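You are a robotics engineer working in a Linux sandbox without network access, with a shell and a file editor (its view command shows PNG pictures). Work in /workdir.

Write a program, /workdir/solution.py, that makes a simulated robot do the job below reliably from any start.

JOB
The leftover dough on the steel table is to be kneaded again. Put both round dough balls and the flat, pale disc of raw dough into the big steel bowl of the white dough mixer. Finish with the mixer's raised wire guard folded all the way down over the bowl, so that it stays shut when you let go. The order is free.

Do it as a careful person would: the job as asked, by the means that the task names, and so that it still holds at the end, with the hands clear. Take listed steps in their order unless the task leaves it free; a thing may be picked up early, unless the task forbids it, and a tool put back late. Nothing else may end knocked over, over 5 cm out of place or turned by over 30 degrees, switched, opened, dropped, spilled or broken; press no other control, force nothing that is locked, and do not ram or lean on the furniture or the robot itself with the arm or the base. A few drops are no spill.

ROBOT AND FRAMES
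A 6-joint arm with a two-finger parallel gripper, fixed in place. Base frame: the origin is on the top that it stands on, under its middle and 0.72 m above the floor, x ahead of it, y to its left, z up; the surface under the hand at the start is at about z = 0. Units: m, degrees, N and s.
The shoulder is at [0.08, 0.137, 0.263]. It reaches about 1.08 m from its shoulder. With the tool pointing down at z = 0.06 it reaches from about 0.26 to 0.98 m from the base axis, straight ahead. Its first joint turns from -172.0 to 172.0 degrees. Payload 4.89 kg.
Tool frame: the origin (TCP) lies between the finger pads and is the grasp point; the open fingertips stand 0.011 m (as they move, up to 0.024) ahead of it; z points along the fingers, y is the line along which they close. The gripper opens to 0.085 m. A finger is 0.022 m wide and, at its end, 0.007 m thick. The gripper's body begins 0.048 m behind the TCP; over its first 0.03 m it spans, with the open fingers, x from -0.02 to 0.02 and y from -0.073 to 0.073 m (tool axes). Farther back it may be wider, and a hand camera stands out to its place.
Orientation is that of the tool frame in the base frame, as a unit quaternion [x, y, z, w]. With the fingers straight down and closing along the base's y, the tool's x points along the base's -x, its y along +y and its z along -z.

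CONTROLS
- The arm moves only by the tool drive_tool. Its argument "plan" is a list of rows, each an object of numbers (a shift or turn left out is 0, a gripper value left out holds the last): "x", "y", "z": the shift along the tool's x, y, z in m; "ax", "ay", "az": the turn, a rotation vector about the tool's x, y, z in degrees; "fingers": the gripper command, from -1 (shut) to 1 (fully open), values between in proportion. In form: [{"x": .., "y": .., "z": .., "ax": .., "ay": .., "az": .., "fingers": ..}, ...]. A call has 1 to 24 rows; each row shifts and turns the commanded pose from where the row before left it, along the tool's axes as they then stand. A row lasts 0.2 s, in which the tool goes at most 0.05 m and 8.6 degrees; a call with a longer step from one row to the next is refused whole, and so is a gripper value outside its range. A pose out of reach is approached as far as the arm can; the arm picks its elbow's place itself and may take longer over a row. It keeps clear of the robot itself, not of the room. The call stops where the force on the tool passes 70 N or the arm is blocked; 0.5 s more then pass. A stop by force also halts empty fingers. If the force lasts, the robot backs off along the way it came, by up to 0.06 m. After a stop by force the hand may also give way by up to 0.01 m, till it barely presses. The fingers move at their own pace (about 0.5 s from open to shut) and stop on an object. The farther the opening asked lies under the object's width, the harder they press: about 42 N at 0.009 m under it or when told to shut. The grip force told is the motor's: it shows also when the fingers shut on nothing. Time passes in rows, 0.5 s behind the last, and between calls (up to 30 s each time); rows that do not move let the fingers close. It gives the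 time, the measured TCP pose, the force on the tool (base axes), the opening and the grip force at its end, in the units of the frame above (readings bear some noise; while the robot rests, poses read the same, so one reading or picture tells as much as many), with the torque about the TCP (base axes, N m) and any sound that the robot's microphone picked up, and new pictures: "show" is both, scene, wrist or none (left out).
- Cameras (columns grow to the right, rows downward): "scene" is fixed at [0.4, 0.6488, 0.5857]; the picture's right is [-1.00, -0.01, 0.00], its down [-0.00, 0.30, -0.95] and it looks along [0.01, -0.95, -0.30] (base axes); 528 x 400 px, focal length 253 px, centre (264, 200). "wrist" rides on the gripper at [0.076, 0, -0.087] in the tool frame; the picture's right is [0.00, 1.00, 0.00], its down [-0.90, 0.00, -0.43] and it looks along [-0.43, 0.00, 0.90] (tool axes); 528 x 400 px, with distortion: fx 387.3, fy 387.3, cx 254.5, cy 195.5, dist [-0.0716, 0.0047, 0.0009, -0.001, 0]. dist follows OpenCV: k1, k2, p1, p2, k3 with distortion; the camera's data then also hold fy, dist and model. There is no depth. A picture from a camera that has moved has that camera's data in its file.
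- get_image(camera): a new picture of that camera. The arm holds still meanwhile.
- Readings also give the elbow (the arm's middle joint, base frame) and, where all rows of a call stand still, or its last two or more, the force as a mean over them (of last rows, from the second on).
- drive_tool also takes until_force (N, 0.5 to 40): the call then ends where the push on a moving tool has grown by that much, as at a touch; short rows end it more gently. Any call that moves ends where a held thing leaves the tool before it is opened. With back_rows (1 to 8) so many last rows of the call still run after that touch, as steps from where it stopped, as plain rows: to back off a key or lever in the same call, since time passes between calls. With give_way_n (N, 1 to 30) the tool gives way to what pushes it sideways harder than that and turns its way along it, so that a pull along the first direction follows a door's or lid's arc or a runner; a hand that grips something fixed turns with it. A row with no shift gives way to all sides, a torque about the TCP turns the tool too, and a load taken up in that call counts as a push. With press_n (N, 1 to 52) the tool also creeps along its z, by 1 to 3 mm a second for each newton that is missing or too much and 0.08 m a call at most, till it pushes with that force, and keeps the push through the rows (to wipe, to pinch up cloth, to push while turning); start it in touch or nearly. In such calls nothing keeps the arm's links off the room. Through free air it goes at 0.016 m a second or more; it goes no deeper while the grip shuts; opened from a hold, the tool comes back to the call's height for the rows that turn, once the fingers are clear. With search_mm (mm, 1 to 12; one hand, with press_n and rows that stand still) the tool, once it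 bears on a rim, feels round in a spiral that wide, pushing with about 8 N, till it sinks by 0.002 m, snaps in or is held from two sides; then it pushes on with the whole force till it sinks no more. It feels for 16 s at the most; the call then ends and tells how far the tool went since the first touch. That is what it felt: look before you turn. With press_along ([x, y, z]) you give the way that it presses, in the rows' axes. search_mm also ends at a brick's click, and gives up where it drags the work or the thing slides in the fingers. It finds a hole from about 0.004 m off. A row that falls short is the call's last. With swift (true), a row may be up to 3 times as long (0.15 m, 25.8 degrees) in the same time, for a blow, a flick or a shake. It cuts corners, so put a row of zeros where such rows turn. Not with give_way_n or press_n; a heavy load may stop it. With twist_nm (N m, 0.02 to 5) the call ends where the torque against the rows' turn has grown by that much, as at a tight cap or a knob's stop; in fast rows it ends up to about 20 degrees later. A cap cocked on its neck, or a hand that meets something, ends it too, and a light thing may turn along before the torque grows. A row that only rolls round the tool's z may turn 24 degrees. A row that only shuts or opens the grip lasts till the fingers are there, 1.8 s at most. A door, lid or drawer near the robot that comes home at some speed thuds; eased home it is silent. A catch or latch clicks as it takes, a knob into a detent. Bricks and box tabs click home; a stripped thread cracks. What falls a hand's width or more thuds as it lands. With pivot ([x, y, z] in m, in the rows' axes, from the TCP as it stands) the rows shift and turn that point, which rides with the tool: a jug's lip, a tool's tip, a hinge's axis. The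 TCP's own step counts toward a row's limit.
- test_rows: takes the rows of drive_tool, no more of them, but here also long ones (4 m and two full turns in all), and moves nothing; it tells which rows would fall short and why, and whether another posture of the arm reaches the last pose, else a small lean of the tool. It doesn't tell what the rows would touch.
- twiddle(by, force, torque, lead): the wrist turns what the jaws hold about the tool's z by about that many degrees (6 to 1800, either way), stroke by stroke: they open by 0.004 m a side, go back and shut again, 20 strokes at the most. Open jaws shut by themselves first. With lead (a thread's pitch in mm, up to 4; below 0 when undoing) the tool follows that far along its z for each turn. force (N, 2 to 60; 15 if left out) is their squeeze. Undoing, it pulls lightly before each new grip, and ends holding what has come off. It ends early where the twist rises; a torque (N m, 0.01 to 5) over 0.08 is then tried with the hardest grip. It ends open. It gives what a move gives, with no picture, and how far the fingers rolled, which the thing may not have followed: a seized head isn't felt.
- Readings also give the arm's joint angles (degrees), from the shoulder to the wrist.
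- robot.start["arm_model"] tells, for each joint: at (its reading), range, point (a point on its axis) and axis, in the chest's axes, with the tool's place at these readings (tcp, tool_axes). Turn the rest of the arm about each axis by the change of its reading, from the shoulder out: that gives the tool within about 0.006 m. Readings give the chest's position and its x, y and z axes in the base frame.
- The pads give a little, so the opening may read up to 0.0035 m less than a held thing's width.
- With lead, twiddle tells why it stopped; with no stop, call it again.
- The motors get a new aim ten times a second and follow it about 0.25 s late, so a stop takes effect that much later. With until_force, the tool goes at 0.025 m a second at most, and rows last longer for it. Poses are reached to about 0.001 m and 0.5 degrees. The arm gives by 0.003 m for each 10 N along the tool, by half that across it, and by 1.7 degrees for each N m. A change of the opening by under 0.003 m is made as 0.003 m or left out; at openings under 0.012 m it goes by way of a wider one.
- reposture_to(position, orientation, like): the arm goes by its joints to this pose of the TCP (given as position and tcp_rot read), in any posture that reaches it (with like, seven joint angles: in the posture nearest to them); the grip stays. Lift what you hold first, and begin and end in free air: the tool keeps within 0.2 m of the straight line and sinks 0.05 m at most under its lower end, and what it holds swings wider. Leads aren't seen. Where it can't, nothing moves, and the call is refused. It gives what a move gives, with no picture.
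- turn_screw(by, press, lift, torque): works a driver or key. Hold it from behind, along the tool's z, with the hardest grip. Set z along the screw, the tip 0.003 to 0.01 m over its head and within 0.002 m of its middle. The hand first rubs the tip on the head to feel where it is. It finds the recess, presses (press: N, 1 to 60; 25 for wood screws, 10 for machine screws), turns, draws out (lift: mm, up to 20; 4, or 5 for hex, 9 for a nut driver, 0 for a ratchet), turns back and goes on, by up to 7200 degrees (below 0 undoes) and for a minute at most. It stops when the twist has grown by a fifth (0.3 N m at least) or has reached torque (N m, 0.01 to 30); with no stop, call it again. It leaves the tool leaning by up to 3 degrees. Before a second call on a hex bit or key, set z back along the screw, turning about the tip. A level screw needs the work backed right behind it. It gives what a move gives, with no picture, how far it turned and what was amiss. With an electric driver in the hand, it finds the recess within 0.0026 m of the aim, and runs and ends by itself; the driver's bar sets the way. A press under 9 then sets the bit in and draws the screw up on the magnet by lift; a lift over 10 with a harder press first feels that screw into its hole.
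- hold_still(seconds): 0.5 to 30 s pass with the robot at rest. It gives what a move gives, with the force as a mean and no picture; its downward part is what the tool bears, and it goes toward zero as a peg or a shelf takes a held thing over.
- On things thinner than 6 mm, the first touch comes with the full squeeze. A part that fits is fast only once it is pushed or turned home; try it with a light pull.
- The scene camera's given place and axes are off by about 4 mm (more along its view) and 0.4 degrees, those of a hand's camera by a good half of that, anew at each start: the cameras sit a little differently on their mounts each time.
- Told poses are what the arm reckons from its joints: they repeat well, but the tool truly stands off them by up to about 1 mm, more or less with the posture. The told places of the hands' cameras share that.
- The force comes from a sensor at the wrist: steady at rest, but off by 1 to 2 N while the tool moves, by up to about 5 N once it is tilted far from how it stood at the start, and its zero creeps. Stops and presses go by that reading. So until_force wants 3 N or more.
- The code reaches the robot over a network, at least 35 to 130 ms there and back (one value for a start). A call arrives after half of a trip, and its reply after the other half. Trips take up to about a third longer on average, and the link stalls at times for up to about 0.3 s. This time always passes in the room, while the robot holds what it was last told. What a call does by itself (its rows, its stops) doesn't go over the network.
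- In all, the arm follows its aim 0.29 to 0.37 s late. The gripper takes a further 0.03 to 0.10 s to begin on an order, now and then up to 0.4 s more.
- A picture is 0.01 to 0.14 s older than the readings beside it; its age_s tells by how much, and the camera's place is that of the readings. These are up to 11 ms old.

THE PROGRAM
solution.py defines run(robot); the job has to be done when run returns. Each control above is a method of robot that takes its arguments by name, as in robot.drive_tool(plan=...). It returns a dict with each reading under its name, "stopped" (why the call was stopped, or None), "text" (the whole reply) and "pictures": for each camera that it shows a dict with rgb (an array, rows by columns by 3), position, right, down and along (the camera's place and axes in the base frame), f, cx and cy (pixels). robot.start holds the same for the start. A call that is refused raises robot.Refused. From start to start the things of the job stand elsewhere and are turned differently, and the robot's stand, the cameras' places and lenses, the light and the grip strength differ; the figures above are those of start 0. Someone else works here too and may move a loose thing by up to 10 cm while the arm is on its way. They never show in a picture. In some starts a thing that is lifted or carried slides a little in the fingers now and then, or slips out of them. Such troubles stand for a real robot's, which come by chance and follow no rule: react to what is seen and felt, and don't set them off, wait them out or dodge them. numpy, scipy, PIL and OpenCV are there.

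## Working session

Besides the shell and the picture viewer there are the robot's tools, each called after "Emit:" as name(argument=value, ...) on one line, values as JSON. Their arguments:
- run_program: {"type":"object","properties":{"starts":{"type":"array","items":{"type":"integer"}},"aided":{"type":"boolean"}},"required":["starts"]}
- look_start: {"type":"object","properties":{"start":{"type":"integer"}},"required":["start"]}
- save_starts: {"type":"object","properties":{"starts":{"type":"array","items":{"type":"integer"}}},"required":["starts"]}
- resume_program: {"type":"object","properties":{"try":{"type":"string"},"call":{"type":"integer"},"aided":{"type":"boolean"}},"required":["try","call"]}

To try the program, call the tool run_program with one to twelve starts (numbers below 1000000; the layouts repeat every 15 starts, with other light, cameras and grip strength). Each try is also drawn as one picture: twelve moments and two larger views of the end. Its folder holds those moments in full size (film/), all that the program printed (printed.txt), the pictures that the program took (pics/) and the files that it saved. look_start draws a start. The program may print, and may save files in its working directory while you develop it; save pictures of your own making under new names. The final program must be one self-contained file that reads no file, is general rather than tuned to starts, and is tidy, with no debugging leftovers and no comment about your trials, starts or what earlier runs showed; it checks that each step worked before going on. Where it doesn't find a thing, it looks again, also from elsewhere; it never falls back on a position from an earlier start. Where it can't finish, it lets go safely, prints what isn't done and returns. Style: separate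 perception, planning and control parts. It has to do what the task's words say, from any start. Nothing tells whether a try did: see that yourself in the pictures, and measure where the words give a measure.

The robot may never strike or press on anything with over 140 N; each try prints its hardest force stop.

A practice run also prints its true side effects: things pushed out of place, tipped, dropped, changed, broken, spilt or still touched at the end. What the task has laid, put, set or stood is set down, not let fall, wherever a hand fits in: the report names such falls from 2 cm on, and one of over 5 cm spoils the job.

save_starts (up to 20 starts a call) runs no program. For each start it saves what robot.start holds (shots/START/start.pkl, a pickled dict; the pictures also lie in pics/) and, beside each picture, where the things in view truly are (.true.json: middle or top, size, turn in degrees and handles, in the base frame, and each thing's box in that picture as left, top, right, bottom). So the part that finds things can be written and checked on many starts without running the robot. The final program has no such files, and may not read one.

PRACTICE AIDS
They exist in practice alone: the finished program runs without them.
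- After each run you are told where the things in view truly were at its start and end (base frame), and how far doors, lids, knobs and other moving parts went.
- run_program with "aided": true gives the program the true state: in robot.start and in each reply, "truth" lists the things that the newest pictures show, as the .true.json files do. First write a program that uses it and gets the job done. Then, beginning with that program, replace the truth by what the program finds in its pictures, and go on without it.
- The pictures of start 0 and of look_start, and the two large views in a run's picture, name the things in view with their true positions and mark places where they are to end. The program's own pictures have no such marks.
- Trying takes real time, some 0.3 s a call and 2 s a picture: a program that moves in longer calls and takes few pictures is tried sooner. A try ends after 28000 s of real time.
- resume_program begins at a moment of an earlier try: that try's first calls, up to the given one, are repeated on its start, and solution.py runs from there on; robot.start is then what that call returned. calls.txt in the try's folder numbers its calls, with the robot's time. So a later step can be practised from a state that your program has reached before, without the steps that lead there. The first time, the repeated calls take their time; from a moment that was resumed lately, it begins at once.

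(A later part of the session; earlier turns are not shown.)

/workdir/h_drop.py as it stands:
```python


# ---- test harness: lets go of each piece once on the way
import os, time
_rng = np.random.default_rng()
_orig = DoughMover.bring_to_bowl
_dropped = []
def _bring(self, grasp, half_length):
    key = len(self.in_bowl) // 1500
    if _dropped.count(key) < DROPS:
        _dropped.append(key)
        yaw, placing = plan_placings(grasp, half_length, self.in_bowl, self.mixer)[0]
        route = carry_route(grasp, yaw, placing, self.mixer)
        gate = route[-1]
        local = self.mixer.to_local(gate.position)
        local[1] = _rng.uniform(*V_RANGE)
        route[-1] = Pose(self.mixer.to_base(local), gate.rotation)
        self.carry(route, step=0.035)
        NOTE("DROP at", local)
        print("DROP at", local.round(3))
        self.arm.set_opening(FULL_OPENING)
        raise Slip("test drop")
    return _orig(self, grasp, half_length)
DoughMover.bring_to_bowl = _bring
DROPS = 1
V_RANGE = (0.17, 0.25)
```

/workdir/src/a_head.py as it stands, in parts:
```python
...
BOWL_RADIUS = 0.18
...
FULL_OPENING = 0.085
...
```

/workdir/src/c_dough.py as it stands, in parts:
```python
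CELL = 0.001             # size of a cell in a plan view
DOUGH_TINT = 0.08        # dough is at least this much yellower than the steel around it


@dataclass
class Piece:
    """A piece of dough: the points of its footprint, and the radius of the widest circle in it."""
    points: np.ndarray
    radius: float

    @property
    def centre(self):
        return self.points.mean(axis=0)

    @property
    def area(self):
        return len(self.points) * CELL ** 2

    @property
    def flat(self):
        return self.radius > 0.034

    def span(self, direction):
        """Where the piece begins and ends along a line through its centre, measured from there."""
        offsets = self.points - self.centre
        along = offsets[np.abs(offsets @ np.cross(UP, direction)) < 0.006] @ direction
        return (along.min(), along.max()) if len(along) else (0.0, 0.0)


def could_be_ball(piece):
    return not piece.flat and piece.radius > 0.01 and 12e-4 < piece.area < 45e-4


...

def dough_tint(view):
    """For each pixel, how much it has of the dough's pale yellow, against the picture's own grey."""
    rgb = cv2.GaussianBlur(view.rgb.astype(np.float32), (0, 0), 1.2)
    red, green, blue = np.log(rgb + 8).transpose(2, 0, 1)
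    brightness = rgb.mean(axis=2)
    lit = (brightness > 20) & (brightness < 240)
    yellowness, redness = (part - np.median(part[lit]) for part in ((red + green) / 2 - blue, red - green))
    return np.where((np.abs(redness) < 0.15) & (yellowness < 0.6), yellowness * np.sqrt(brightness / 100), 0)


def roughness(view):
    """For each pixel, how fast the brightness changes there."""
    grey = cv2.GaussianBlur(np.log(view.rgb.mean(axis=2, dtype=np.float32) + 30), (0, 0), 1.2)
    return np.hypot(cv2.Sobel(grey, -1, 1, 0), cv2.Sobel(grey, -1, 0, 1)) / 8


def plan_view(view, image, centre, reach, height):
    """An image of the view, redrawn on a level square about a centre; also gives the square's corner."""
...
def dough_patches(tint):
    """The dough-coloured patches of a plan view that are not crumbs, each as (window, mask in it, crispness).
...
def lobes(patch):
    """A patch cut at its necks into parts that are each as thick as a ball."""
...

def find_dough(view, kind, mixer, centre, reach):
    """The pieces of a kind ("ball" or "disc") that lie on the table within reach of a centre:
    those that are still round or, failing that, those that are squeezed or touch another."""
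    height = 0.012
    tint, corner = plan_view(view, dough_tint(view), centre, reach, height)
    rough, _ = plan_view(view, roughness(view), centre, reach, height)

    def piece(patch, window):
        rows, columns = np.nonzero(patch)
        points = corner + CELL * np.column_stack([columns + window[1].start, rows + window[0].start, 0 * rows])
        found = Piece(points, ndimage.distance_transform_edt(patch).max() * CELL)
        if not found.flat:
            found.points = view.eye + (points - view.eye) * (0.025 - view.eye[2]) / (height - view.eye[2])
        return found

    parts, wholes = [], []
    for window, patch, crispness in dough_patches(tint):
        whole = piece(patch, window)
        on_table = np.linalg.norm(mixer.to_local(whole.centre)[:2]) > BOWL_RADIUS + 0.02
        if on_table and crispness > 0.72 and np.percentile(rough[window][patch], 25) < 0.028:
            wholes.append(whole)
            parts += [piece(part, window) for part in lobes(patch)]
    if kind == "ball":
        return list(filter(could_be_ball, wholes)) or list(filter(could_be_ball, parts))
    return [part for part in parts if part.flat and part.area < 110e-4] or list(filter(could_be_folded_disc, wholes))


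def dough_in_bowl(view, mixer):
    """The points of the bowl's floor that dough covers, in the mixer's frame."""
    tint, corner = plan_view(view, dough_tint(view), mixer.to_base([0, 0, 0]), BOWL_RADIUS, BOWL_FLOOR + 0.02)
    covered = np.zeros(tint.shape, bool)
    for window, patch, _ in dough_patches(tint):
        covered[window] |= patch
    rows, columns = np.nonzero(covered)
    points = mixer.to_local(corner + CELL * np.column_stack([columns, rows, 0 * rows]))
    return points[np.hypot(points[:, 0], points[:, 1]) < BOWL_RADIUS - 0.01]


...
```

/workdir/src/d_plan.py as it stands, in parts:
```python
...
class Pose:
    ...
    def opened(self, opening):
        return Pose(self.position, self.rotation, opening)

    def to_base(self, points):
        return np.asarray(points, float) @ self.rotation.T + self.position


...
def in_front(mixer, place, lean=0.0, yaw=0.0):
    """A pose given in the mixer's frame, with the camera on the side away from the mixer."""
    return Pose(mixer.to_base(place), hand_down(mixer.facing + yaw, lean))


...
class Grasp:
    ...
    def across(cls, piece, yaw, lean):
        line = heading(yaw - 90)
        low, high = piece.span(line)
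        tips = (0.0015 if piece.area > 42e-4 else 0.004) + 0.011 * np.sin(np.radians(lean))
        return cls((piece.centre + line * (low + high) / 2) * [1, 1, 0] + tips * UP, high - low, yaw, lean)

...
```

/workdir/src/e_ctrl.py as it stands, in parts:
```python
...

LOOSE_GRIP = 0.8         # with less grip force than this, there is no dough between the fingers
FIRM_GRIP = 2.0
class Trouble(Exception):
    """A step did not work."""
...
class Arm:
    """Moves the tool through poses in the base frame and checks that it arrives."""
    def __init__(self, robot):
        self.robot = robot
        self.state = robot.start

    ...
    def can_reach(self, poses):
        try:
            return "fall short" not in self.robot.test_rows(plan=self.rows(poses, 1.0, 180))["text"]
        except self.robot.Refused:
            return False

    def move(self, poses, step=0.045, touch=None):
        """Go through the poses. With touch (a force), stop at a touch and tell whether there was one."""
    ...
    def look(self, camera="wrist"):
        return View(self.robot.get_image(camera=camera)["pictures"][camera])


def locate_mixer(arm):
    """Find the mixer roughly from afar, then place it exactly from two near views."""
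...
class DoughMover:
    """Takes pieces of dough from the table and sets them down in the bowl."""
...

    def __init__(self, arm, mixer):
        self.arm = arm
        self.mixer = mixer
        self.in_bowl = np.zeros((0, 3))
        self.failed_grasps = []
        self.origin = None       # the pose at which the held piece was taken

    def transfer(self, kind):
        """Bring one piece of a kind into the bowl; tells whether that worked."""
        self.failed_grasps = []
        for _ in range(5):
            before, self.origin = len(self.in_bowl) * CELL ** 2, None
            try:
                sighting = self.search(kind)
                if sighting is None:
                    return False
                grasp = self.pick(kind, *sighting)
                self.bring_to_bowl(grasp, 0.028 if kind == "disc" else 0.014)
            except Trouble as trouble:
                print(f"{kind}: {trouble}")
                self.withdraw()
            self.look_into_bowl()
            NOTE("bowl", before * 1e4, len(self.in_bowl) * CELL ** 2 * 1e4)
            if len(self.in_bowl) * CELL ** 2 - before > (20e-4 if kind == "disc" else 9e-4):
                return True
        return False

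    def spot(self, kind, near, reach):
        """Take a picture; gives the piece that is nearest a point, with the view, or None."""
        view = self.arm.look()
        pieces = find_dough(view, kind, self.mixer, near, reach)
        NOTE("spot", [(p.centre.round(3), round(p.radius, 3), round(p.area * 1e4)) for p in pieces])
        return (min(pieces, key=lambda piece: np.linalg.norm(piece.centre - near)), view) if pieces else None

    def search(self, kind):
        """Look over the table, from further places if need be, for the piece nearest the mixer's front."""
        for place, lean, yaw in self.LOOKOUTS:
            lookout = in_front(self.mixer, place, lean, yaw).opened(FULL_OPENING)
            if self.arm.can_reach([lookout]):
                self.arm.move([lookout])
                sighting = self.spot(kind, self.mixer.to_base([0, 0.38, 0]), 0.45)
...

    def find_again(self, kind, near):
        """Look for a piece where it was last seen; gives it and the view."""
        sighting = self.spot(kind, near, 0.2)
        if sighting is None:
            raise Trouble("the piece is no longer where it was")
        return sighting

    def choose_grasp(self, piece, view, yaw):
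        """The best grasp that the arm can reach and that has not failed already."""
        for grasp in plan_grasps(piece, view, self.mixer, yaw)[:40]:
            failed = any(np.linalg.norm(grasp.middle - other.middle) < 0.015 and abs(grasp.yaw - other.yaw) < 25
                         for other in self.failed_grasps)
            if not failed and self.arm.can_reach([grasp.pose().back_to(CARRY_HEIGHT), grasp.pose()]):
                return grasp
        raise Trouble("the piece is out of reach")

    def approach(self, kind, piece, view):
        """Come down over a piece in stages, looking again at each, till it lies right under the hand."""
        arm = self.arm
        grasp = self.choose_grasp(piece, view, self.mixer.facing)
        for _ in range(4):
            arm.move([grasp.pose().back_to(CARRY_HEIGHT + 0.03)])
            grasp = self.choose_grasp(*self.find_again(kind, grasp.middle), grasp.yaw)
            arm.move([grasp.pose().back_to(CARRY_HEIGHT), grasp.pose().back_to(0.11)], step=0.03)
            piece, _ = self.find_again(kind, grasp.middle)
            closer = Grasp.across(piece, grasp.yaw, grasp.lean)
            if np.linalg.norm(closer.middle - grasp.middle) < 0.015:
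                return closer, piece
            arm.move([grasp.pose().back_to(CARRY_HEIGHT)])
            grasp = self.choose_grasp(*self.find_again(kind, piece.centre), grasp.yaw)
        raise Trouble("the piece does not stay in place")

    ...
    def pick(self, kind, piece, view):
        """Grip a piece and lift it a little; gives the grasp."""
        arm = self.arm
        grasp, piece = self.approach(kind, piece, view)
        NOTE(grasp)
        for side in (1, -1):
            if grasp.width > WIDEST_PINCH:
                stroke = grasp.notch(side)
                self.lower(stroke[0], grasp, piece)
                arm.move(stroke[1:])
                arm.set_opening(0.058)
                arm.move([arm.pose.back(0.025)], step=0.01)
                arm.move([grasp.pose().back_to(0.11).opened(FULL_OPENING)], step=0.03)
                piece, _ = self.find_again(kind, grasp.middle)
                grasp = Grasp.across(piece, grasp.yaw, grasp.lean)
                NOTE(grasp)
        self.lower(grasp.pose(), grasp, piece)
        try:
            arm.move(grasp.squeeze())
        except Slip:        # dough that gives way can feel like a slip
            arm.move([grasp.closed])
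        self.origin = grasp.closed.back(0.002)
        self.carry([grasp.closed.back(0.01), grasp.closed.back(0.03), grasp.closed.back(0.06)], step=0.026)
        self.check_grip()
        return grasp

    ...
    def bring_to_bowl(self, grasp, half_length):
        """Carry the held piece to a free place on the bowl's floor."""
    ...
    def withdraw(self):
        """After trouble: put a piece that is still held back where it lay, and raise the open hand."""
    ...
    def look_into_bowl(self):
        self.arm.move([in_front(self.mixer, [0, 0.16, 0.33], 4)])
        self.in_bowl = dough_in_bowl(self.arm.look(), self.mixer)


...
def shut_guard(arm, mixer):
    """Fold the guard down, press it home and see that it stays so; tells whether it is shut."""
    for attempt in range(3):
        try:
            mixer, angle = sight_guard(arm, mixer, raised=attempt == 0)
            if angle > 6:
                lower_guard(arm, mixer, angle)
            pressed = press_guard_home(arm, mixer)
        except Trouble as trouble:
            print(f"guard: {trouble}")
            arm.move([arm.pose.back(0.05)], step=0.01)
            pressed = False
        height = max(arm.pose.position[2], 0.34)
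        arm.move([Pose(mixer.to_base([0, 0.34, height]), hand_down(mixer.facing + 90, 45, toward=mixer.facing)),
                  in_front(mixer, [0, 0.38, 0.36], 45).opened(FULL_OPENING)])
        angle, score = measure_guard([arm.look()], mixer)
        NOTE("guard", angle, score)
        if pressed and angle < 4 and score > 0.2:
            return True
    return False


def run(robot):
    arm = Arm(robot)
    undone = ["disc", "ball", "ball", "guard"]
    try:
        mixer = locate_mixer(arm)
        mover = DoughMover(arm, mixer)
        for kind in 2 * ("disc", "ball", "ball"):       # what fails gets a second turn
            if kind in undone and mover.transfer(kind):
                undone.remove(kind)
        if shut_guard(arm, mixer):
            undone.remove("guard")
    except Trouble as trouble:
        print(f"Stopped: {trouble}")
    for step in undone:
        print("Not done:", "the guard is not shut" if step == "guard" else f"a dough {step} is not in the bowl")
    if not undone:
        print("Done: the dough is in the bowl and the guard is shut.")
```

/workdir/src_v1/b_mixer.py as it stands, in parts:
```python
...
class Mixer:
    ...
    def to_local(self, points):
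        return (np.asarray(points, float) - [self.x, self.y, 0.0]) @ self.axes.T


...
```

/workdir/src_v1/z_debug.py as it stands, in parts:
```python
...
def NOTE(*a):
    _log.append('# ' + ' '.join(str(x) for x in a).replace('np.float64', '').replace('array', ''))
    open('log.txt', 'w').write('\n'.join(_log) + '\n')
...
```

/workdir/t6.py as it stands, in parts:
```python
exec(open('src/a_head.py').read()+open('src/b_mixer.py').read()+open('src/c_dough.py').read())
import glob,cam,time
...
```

View /workdir/v/a.png

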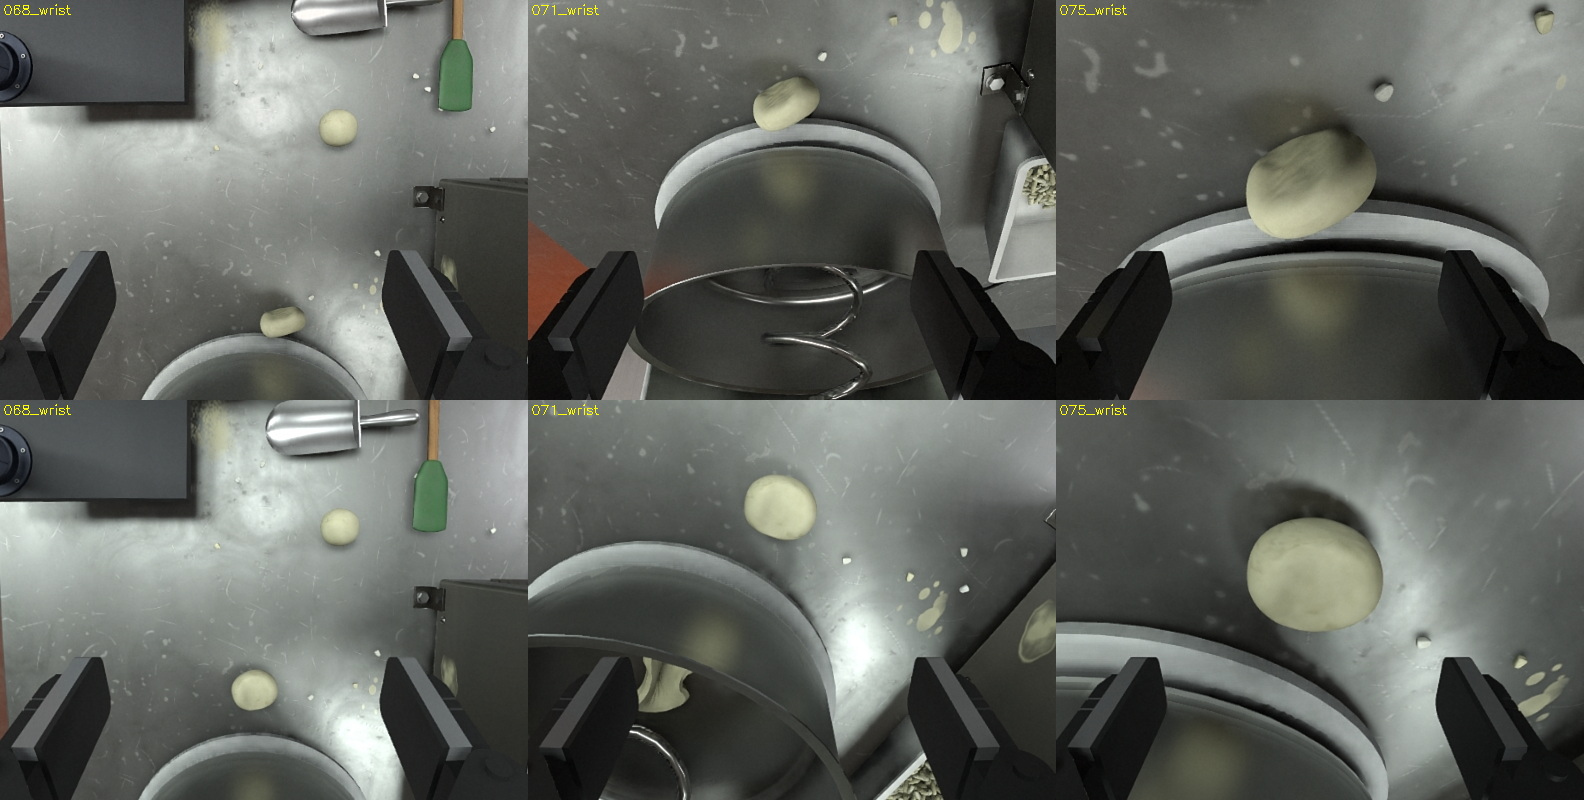

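```bash
cd /workdir && python3 - <<'EOF'
def sub(path, old, new):
    s = open(path).read()
    assert s.count(old) == 1, (path, old, s.count(old))
    open(path, 'w').write(s.replace(old, new))

c = 'src/c_dough.py'
s = open(c).read()
a, b = s.index('def could_be_ball'), s.index('def dough_tint')
s = s[:a] + s[b:]
a, b = s.index('def find_dough'), s.index('def dough_in_bowl')
s = s[:a] + '''def find_dough(view, mixer, centre, reach, largest):
    """The pieces, round or squeezed, that lie on the table within reach of a centre.
    A patch of more than the largest area may be several pieces that touch."""
    height = 0.012
    tint, corner = plan_view(view, dough_tint(view), centre, reach + 0.05, height)
    rough, _ = plan_view(view, roughness(view), centre, reach + 0.05, height)
    pieces = []
    for window, patch, crispness in dough_patches(tint):
        if crispness < 0.72 or np.percentile(rough[window][patch], 25) > 0.028:
            continue
        for part in lobes(patch) if patch.sum() * CELL ** 2 > largest else [patch]:
            rows, columns = np.nonzero(part)
            points = corner + CELL * np.column_stack([columns + window[1].start, rows + window[0].start, 0 * rows])
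            piece = Piece(points, ndimage.distance_transform_edt(part).max() * CELL)
            if not piece.flat:      # the outline of a thick piece lies higher
                piece.points = view.eye + (points - view.eye) * (0.025 - view.eye[2]) / (height - view.eye[2])
            pieces.append(piece)
    return [piece for piece in pieces
            if piece.radius > 0.01 and 12e-4 < piece.area < 110e-4 and np.linalg.norm(piece.centre - centre) < reach
            and np.linalg.norm(mixer.to_local(piece.centre)[:2]) > BOWL_RADIUS + 0.02]


''' + s[b:]
open(c, 'w').write(s)
sub(c, '''the steel around it
''', '''the steel around it
BALL_AREA = 45e-4        # a ball covers no more of the table than this, even when it is squeezed
DISC_AREA = 85e-4        # the same for the disc
''')
sub(c, '''    @property
    def flat(self):''', '''    @property
    def large(self):
        return self.area > BALL_AREA

    @property
    def flat(self):''')
d = 'src/d_plan.py'
sub(d, '0.0015 if piece.area > 42e-4 else 0.004', '0.0015 if piece.large else 0.004')

e = 'src/e_ctrl.py'
s = open(e).read()
a, b = s.index('    def __init__(self, arm, mixer):'), s.index('    def choose_grasp')
s = s[:a] + '''    def __init__(self, arm, mixer):
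        self.arm = arm
        self.mixer = mixer
        self.moved = 0
        self.in_bowl = np.zeros((0, 3))     # the points of the bowl's floor that dough covers
        self.failed_places = []
        self.failed_grasps = []
        self.origin = None                  # the pose at which the held piece was taken

    @property
    def covered(self):
        return len(self.in_bowl) * CELL ** 2

    def clear_table(self):
        """Bring piece after piece into the bowl; one counts as moved only when it is seen there."""
        for _ in range(5 * PIECES):
            sighting = self.search()
            if sighting is None:
                return
            piece, view = sighting
            before, self.origin = self.covered, None
            try:
                self.bring_to_bowl(self.pick(piece, view), 0.028 if piece.large else 0.014)
            except Trouble as trouble:
                print(f"Dough: {trouble}")
                self.failed_places.append(piece.centre)
                self.withdraw()
            self.look_into_bowl()
            NOTE("bowl", before * 1e4, self.covered * 1e4)
            if self.covered - before > 9e-4:
                self.moved += 1
            if self.moved == PIECES:
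                return

    def spot(self, near, reach):
        """Take a picture; gives the pieces on the table about a point, and the view."""
        view = self.arm.look()
        pieces = find_dough(view, self.mixer, near, reach, BALL_AREA if self.covered > BALL_AREA else DISC_AREA)
        NOTE("spot", [(p.centre.round(3), round(p.radius, 3), round(p.area * 1e4)) for p in pieces])
        return pieces, view

    def search(self):
        """Look over the table, from further places if need be; gives the next piece and the view.
        The disc comes first and near pieces before far ones, but one that keeps failing waits."""
        middle = self.mixer.to_base([0, 0.38, 0])

        def rank(piece):
            failures = sum(np.linalg.norm(piece.centre - place) < 0.03 for place in self.failed_places)
            return failures // 3, not piece.large, np.linalg.norm(piece.centre - middle)

        for place, lean, yaw in self.LOOKOUTS:
            lookout = in_front(self.mixer, place, lean, yaw).opened(FULL_OPENING)
            if self.arm.can_reach([lookout]):
                self.arm.move([lookout])
                pieces, view = self.spot(middle, 0.4)
                if pieces:
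                    return min(pieces, key=rank), view
        return None

    def find_again(self, near):
        """Look for a piece where it was last seen; gives it and the view."""
        pieces, view = self.spot(near, 0.14)
        if not pieces:
            raise Trouble("the piece is no longer where it was")
        return min(pieces, key=lambda piece: np.linalg.norm(piece.centre - near)), view

''' + s[b:]
s = s.replace('find_again(kind, ', 'find_again(').replace('(self, kind, piece, view)', '(self, piece, view)').replace('self.approach(kind, piece, view)', 'self.approach(piece, view)')
a = s.index('def run(robot):')
s = s[:a] + '''def run(robot):
    arm = Arm(robot)
    mover, shut = None, False
    try:
        mixer = locate_mixer(arm)
        mover = DoughMover(arm, mixer)
        mover.clear_table()
        shut = shut_guard(arm, mixer)
    except Trouble as trouble:
        print(f"Stopped: {trouble}")
    missing = PIECES - (mover.moved if mover else 0)
    if missing:
        print(f"Not done: {missing} of the {PIECES} pieces of dough did not get into the bowl.")
    if not shut:
        print("Not done: the guard is not shut.")
    if shut and not missing:
        print("Done: the dough is in the bowl and the guard is shut.")


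'''
open(e, 'w').write(s)
sub(e, '''LOOSE_GRIP = 0.8 ''', '''PIECES = 3               # two balls and a disc
LOOSE_GRIP = 0.8 ''')
sub(e, 'print(f"guard: {trouble}")', 'print(f"Guard: {trouble}")')
EOF
grep -n "kind" src/*; sed -i 's/key = len(self.in_bowl) \/\/ 1500/key = self.moved/; s/^V_RANGE = .*/V_RANGE = (0.205, 0.25)/' h_drop.py; ./build.sh h_drop.py; sed -n '/def choose_grasp/,/def grips_with/p' src/e_ctrl.py
```

```text
973 solution.py
    def choose_grasp(self, piece, view, yaw):
        """The best grasp that the arm can reach and that has not failed already."""
        for grasp in plan_grasps(piece, view, self.mixer, yaw)[:40]:
            failed = any(np.linalg.norm(grasp.middle - other.middle) < 0.015 and abs(grasp.yaw - other.yaw) < 25
                         for other in self.failed_grasps)
            if not failed and self.arm.can_reach([grasp.pose().back_to(CARRY_HEIGHT), grasp.pose()]):
                return grasp
        raise Trouble("the piece is out of reach")

    def approach(self, piece, view):
        """Come down over a piece in stages, looking again at each, till it lies right under the hand."""
        arm = self.arm
        grasp = self.choose_grasp(piece, view, self.mixer.facing)
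        for _ in range(4):
            arm.move([grasp.pose().back_to(CARRY_HEIGHT + 0.03)])
            grasp = self.choose_grasp(*self.find_again(grasp.middle), grasp.yaw)
            arm.move([grasp.pose().back_to(CARRY_HEIGHT), grasp.pose().back_to(0.11)], step=0.03)
            piece, _ = self.find_again(grasp.middle)
            closer = Grasp.across(piece, grasp.yaw, grasp.lean)
            if np.linalg.norm(closer.middle - grasp.middle) < 0.015:
                return closer, piece
            arm.move([grasp.pose().back_to(CARRY_HEIGHT)])
            grasp = self.choose_grasp(*self.find_again(piece.centre), grasp.yaw)
        raise Trouble("the piece does not stay in place")

    def lower(self, goal, grasp, piece):
        """Lower the open fingers gently about a piece, and see that it is still there."""
        self.arm.move([goal.back(0.06).opened(FULL_OPENING)], step=0.02)
        if self.arm.move([goal], step=0.005, touch=10) and self.arm.pose.position[2] > goal.position[2] + 0.005:
            self.failed_grasps.append(grasp)
            raise Trouble("a finger met something beside the piece")
        core = piece.points[np.linalg.norm(piece.points - piece.centre, axis=1) < 0.012]
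        if not shows_dough(self.arm.look(), core):
            raise Trouble("the piece has moved")

    def pick(self, piece, view):
        """Grip a piece and lift it a little; gives the grasp."""
        arm = self.arm
        grasp, piece = self.approach(piece, view)
        NOTE(grasp)
        for side in (1, -1):
            if grasp.width > WIDEST_PINCH:
                stroke = grasp.notch(side)
                self.lower(stroke[0], grasp, piece)
                arm.move(stroke[1:])
                arm.set_opening(0.058)
                arm.move([arm.pose.back(0.025)], step=0.01)
                arm.move([grasp.pose().back_to(0.11).opened(FULL_OPENING)], step=0.03)
                piece, _ = self.find_again(grasp.middle)
                grasp = Grasp.across(piece, grasp.yaw, grasp.lean)
                NOTE(grasp)
        self.lower(grasp.pose(), grasp, piece)
        try:
            arm.move(grasp.squeeze())
        except Slip:        # dough that gives way can feel like a slip
            arm.move([grasp.closed])
        self.origin = grasp.closed.back(0.002)
        self.carry([grasp.closed.back(0.01), grasp.closed.back(0.03), grasp.closed.back(0.06)], step=0.026)
        self.check_grip()
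        return grasp

    def grips_with(self, force):
```

Emit:
run_program(starts=[203,207,208,209,210,211], aided=true)

```text
start 203: the program ran to its end; ended at 259 s after 168 calls; force stops 0; side effects: none; picture: runs/028_start203/film.png
truly, at the start (base frame, m): masa ball middle [0.326, -0.402, 0.022]; masa ball middle [0.359, -0.242, 0.02]; raw arepa middle [0.17, -0.369, 0.007]; mixer guard middle [0.237, -0.752, 0.518], turned to 134.5 degrees (shut 0.0, open 134.0)
truly, at the end (base frame, m): mixer guard middle [0.237, -0.717, 0.315], turned to -0.0 degrees (shut 0.0, open 134.0); head lock lever middle [0.496, -0.526, 0.227], turned to 0.0 degrees (shut 0.0, open 90.0); feed tray middle [0.631, -0.447, 0.383], turned -90.0 degrees; grinder pusher middle [0.631, -0.546, 0.481], turned -90.0 degrees
truly, parts that move: mixer guard turns from 0 (shut) to 134 (open) degrees: 134.5 at the start, -0 to 134.5 on the way, -0 at the end; head lock lever turns from 0 (shut) to 90 (open) degrees: 0 at the start, 0 to 0 on the way, 0 at the end; grinder stop button slides from 0 (shut) to 4 (open) mm: -0 at the start, -0 to -0 on the way, -0 at the end; grinder start button slides from 0 (shut) to 4 (open) mm: -0 at the start, -0 to -0 on the way, -0 at the end; mixer bowl turns from 0 (shut) to 360 (open) degrees: 0 at the start, 0 to 0 on the way, 0 at the end; dough spiral turns from 0 (shut) to 360 (open) degrees: 0 at the start, 0 to 0 on the way, 0 at the end; mixer bowl turns from 0 (shut) to 360 (open) degrees: 0 at the start, 0 to 0 on the way, -0 at the end
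DROP at [0.005 0.218 0.27 ]
Dough: test drop
DROP at [0.045 0.248 0.27 ]
Dough: test drop
DROP at [-0.045  0.213  0.27 ]
Dough: test drop
Done: the dough is in the bowl and the guard is shut.

start 207: the program ran to its end; ended at 278 s after 199 calls; force stops 0; side effects: none; picture: runs/028_start207/film.png
truly, at the start (base frame, m): masa ball middle [0.326, -0.402, 0.022]; masa ball middle [0.359, -0.242, 0.02]; raw arepa middle [0.17, -0.369, 0.007]; mixer guard middle [0.237, -0.752, 0.518], turned to 134.5 degrees (shut 0.0, open 134.0)
truly, at the end (base frame, m): raw arepa middle [0.237, -0.54, 0.017]; mixer guard middle [0.237, -0.717, 0.315], turned to -0.0 degrees (shut 0.0, open 134.0); head lock lever middle [0.496, -0.526, 0.227], turned to 0.0 degrees (shut 0.0, open 90.0); feed tray middle [0.631, -0.447, 0.383], turned -90.0 degrees; grinder pusher middle [0.631, -0.546, 0.481], turned -90.0 degrees
truly, parts that move: mixer guard turns from 0 (shut) to 134 (open) degrees: 134.5 at the start, -0 to 134.5 on the way, -0 at the end; head lock lever turns from 0 (shut) to 90 (open) degrees: 0 at the start, 0 to 0 on the way, 0 at the end; grinder stop button slides from 0 (shut) to 4 (open) mm: -0 at the start, -0 to -0 on the way, -0 at the end; grinder start button slides from 0 (shut) to 4 (open) mm: -0 at the start, -0 to -0 on the way, -0 at the end; mixer bowl turns from 0 (shut) to 360 (open) degrees: 0 at the start, 0 to 0 on the way, 0 at the end; kitchen scale tare button slides from 0 (shut) to 2 (open) mm: -0 at the start, -0 to -0 on the way, -0 at the end; dough spiral turns from 0 (shut) to 360 (open) degrees: 0 at the start, 0 to 0 on the way, 0 at the end; mixer bowl turns from 0 (shut) to 360 (open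) degrees: 0 at the start, 0 to 0 on the way, 0 at the end
DROP at [0.005 0.237 0.27 ]
Dough: test drop
Dough: the piece slipped out of the fingers
DROP at [0.005 0.223 0.27 ]
Dough: test drop
Dough: the piece is no longer where it was
Dough: the piece is no longer where it was
DROP at [-0.03   0.247  0.27 ]
Dough: test drop
Done: the dough is in the bowl and the guard is shut.

start 208: the program ran to its end; ended at 270 s after 177 calls; force stops 0; side effects: none; picture: runs/028_start208/film.png
truly, at the start (base frame, m): masa ball middle [0.326, -0.402, 0.022]; masa ball middle [0.359, -0.242, 0.02]; raw arepa middle [0.17, -0.369, 0.007]; mixer guard middle [0.237, -0.752, 0.518], turned to 134.5 degrees (shut 0.0, open 134.0)
truly, at the end (base frame, m): mixer guard middle [0.237, -0.717, 0.315], turned to -0.0 degrees (shut 0.0, open 134.0); head lock lever middle [0.496, -0.526, 0.227], turned to 0.0 degrees (shut 0.0, open 90.0); feed tray middle [0.631, -0.447, 0.383], turned -90.0 degrees; grinder pusher middle [0.631, -0.546, 0.481], turned -90.0 degrees
truly, parts that move: mixer guard turns from 0 (shut) to 134 (open) degrees: 134.5 at the start, -0 to 134.5 on the way, -0 at the end; head lock lever turns from 0 (shut) to 90 (open) degrees: 0 at the start, 0 to 0 on the way, 0 at the end; grinder stop button slides from 0 (shut) to 4 (open) mm: -0 at the start, -0 to -0 on the way, -0 at the end; grinder start button slides from 0 (shut) to 4 (open) mm: -0 at the start, -0 to -0 on the way, -0 at the end; mixer bowl turns from 0 (shut) to 360 (open) degrees: 0 at the start, 0 to 0 on the way, 0 at the end; dough spiral turns from 0 (shut) to 360 (open) degrees: 0 at the start, 0 to 0 on the way, 0 at the end; mixer bowl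 turns from 0 (shut) to 360 (open) degrees: 0 at the start, 0 to 0 on the way, 0 at the end
DROP at [0.005 0.247 0.27 ]
Dough: test drop
DROP at [0.04  0.228 0.27 ]
Dough: test drop
Dough: the piece slipped out of the fingers
DROP at [0.02  0.216 0.27 ]
Dough: test drop
Done: the dough is in the bowl and the guard is shut.

start 209: the program ran to its end; ended at 422 s after 420 calls; force stops 0; side effects: none; picture: runs/028_start209/film.png
truly, at the start (base frame, m): masa ball middle [0.326, -0.352, 0.022]; masa ball middle [0.359, -0.192, 0.02]; raw arepa middle [0.17, -0.319, 0.007]; mixer guard middle [0.237, -0.702, 0.518], turned to 134.5 degrees (shut 0.0, open 134.0)
truly, at the end (base frame, m): masa ball middle [0.295, -0.494, 0.021]; mixer guard middle [0.237, -0.667, 0.315], turned to -0.0 degrees (shut 0.0, open 134.0); head lock lever middle [0.496, -0.476, 0.227], turned to 0.0 degrees (shut 0.0, open 90.0); feed tray middle [0.631, -0.397, 0.383], turned -90.0 degrees; grinder pusher middle [0.631, -0.496, 0.481], turned -90.0 degrees
truly, parts that move: mixer guard turns from 0 (shut) to 134 (open) degrees: 134.5 at the start, -0 to 134.5 on the way, -0 at the end; grinder stop button slides from 0 (shut) to 4 (open) mm: -0 at the start, -0 to -0 on the way, -0 at the end; grinder start button slides from 0 (shut) to 4 (open) mm: -0 at the start, -0 to -0 on the way, -0 at the end; head lock lever turns from 0 (shut) to 90 (open) degrees: 0 at the start, 0 to 0 on the way, 0 at the end; mixer bowl turns from 0 (shut) to 360 (open) degrees: 0 at the start, 0 to 0 on the way, 0 at the end; dough spiral turns from 0 (shut) to 360 (open) degrees: 0 at the start, 0 to 0 on the way, 0 at the end; mixer bowl turns from 0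 (shut) to 360 (open) degrees: 0 at the start, 0 to 0 on the way, -0 at the end
DROP at [0.01  0.221 0.27 ]
Dough: test drop
DROP at [-0.045  0.248  0.27 ]
Dough: test drop
DROP at [0.045 0.233 0.27 ]
Dough: test drop
Dough: the piece does not stay in place
Dough: the piece is out of reach
Dough: the piece is out of reach
Dough: the piece is out of reach
Dough: the piece is out of reach
Dough: the piece does not stay in place
Dough: the piece does not stay in place
Dough: the piece is out of reach
Dough: the piece is out of reach
Dough: the piece is out of reach
Not done: 1 of the 3 pieces of dough did not get into the bowl.

start 210: the program ran to its end; ended at 230 s after 160 calls; force stops 0; side effects: none; picture: runs/028_start210/film.png
truly, at the start (base frame, m): masa ball middle [0.326, -0.402, 0.022]; mixer bowl top [0.24, -0.759, 0.036], turned -90.0 degrees; masa ball middle [0.359, -0.242, 0.02]; raw arepa middle [0.17, -0.37, 0.007]; mixer guard middle [0.236, -0.752, 0.518], turned to 134.5 degrees (shut 0.0, open 134.0)
truly, at the end (base frame, m): mixer guard middle [0.236, -0.717, 0.315], turned to -0.0 degrees (shut 0.0, open 134.0); head lock lever middle [0.496, -0.526, 0.227], turned to 0.0 degrees (shut 0.0, open 90.0); feed tray middle [0.631, -0.447, 0.383], turned -90.0 degrees; grinder pusher middle [0.631, -0.546, 0.481], turned -90.0 degrees
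truly, parts that move: mixer guard turns from 0 (shut) to 134 (open) degrees: 134.5 at the start, -0 to 134.5 on the way, -0 at the end; grinder stop button slides from 0 (shut) to 4 (open) mm: -0 at the start, -0 to -0 on the way, -0 at the end; grinder start button slides from 0 (shut) to 4 (open) mm: -0 at the start, -0 to -0 on the way, -0 at the end; head lock lever turns from 0 (shut) to 90 (open) degrees: 0 at the start, 0 to 0 on the way, 0 at the end; mixer bowl turns from 0 (shut) to 360 (open) degrees: 0 at the start, 0 to 0 on the way, 0 at the end; dough spiral turns from 0 (shut) to 360 (open) degrees: 0 at the start, 0 to 0 on the way, 0 at the end; mixer bowl turns from 0 (shut) to 360 (open) degrees: 0 at the start, 0 to 0 on the way, -0 at the end
DROP at [0.005 0.239 0.27 ]
Dough: test drop
DROP at [-0.02   0.235  0.27 ]
Dough: test drop
DROP at [-0.045  0.246  0.27 ]
Dough: test drop
Done: the dough is in the bowl and the guard is shut.

start 211: the program ran to its end; ended at 254 s after 161 calls; force stops 0; side effects: none; picture: runs/028_start211/film.png
truly, at the start (base frame, m): masa ball middle [0.326, -0.402, 0.022]; masa ball middle [0.359, -0.242, 0.02]; raw arepa middle [0.17, -0.369, 0.007]; mixer guard middle [0.237, -0.752, 0.518], turned to 134.5 degrees (shut 0.0, open 134.0)
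truly, at the end (base frame, m): mixer guard middle [0.237, -0.717, 0.315], turned to -0.0 degrees (shut 0.0, open 134.0); head lock lever middle [0.496, -0.526, 0.227], turned to 0.0 degrees (shut 0.0, open 90.0); feed tray middle [0.631, -0.447, 0.383], turned -90.0 degrees; grinder pusher middle [0.631, -0.546, 0.481], turned -90.0 degrees
truly, parts that move: mixer guard turns from 0 (shut) to 134 (open) degrees: 134.5 at the start, -0 to 134.5 on the way, -0 at the end; head lock lever turns from 0 (shut) to 90 (open) degrees: 0 at the start, 0 to 0 on the way, 0 at the end; grinder stop button slides from 0 (shut) to 4 (open) mm: -0 at the start, -0 to -0 on the way, -0 at the end; grinder start button slides from 0 (shut) to 4 (open) mm: -0 at the start, -0 to -0 on the way, -0 at the end; mixer bowl turns from 0 (shut) to 360 (open) degrees: 0 at the start, 0 to 0 on the way, 0 at the end; kitchen scale tare button slides from 0 (shut) to 2 (open) mm: -0 at the start, -0 to -0 on the way, -0 at the end; dough spiral turns from 0 (shut) to 360 (open) degrees: 0 at the start, 0 to 0 on the way, 0 at the end; mixer bowl turns from 0 (shut) to 360 (open) degrees: 0 at the start, 0 to 0 on the way, -0 at the end
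DROP at [0.005 0.234 0.27 ]
Dough: test drop
DROP at [-0.045  0.207  0.27 ]
Dough: test drop
DROP at [0.045 0.248 0.27 ]
Dough: test drop
Done: the dough is in the bowl and the guard is shut.
```

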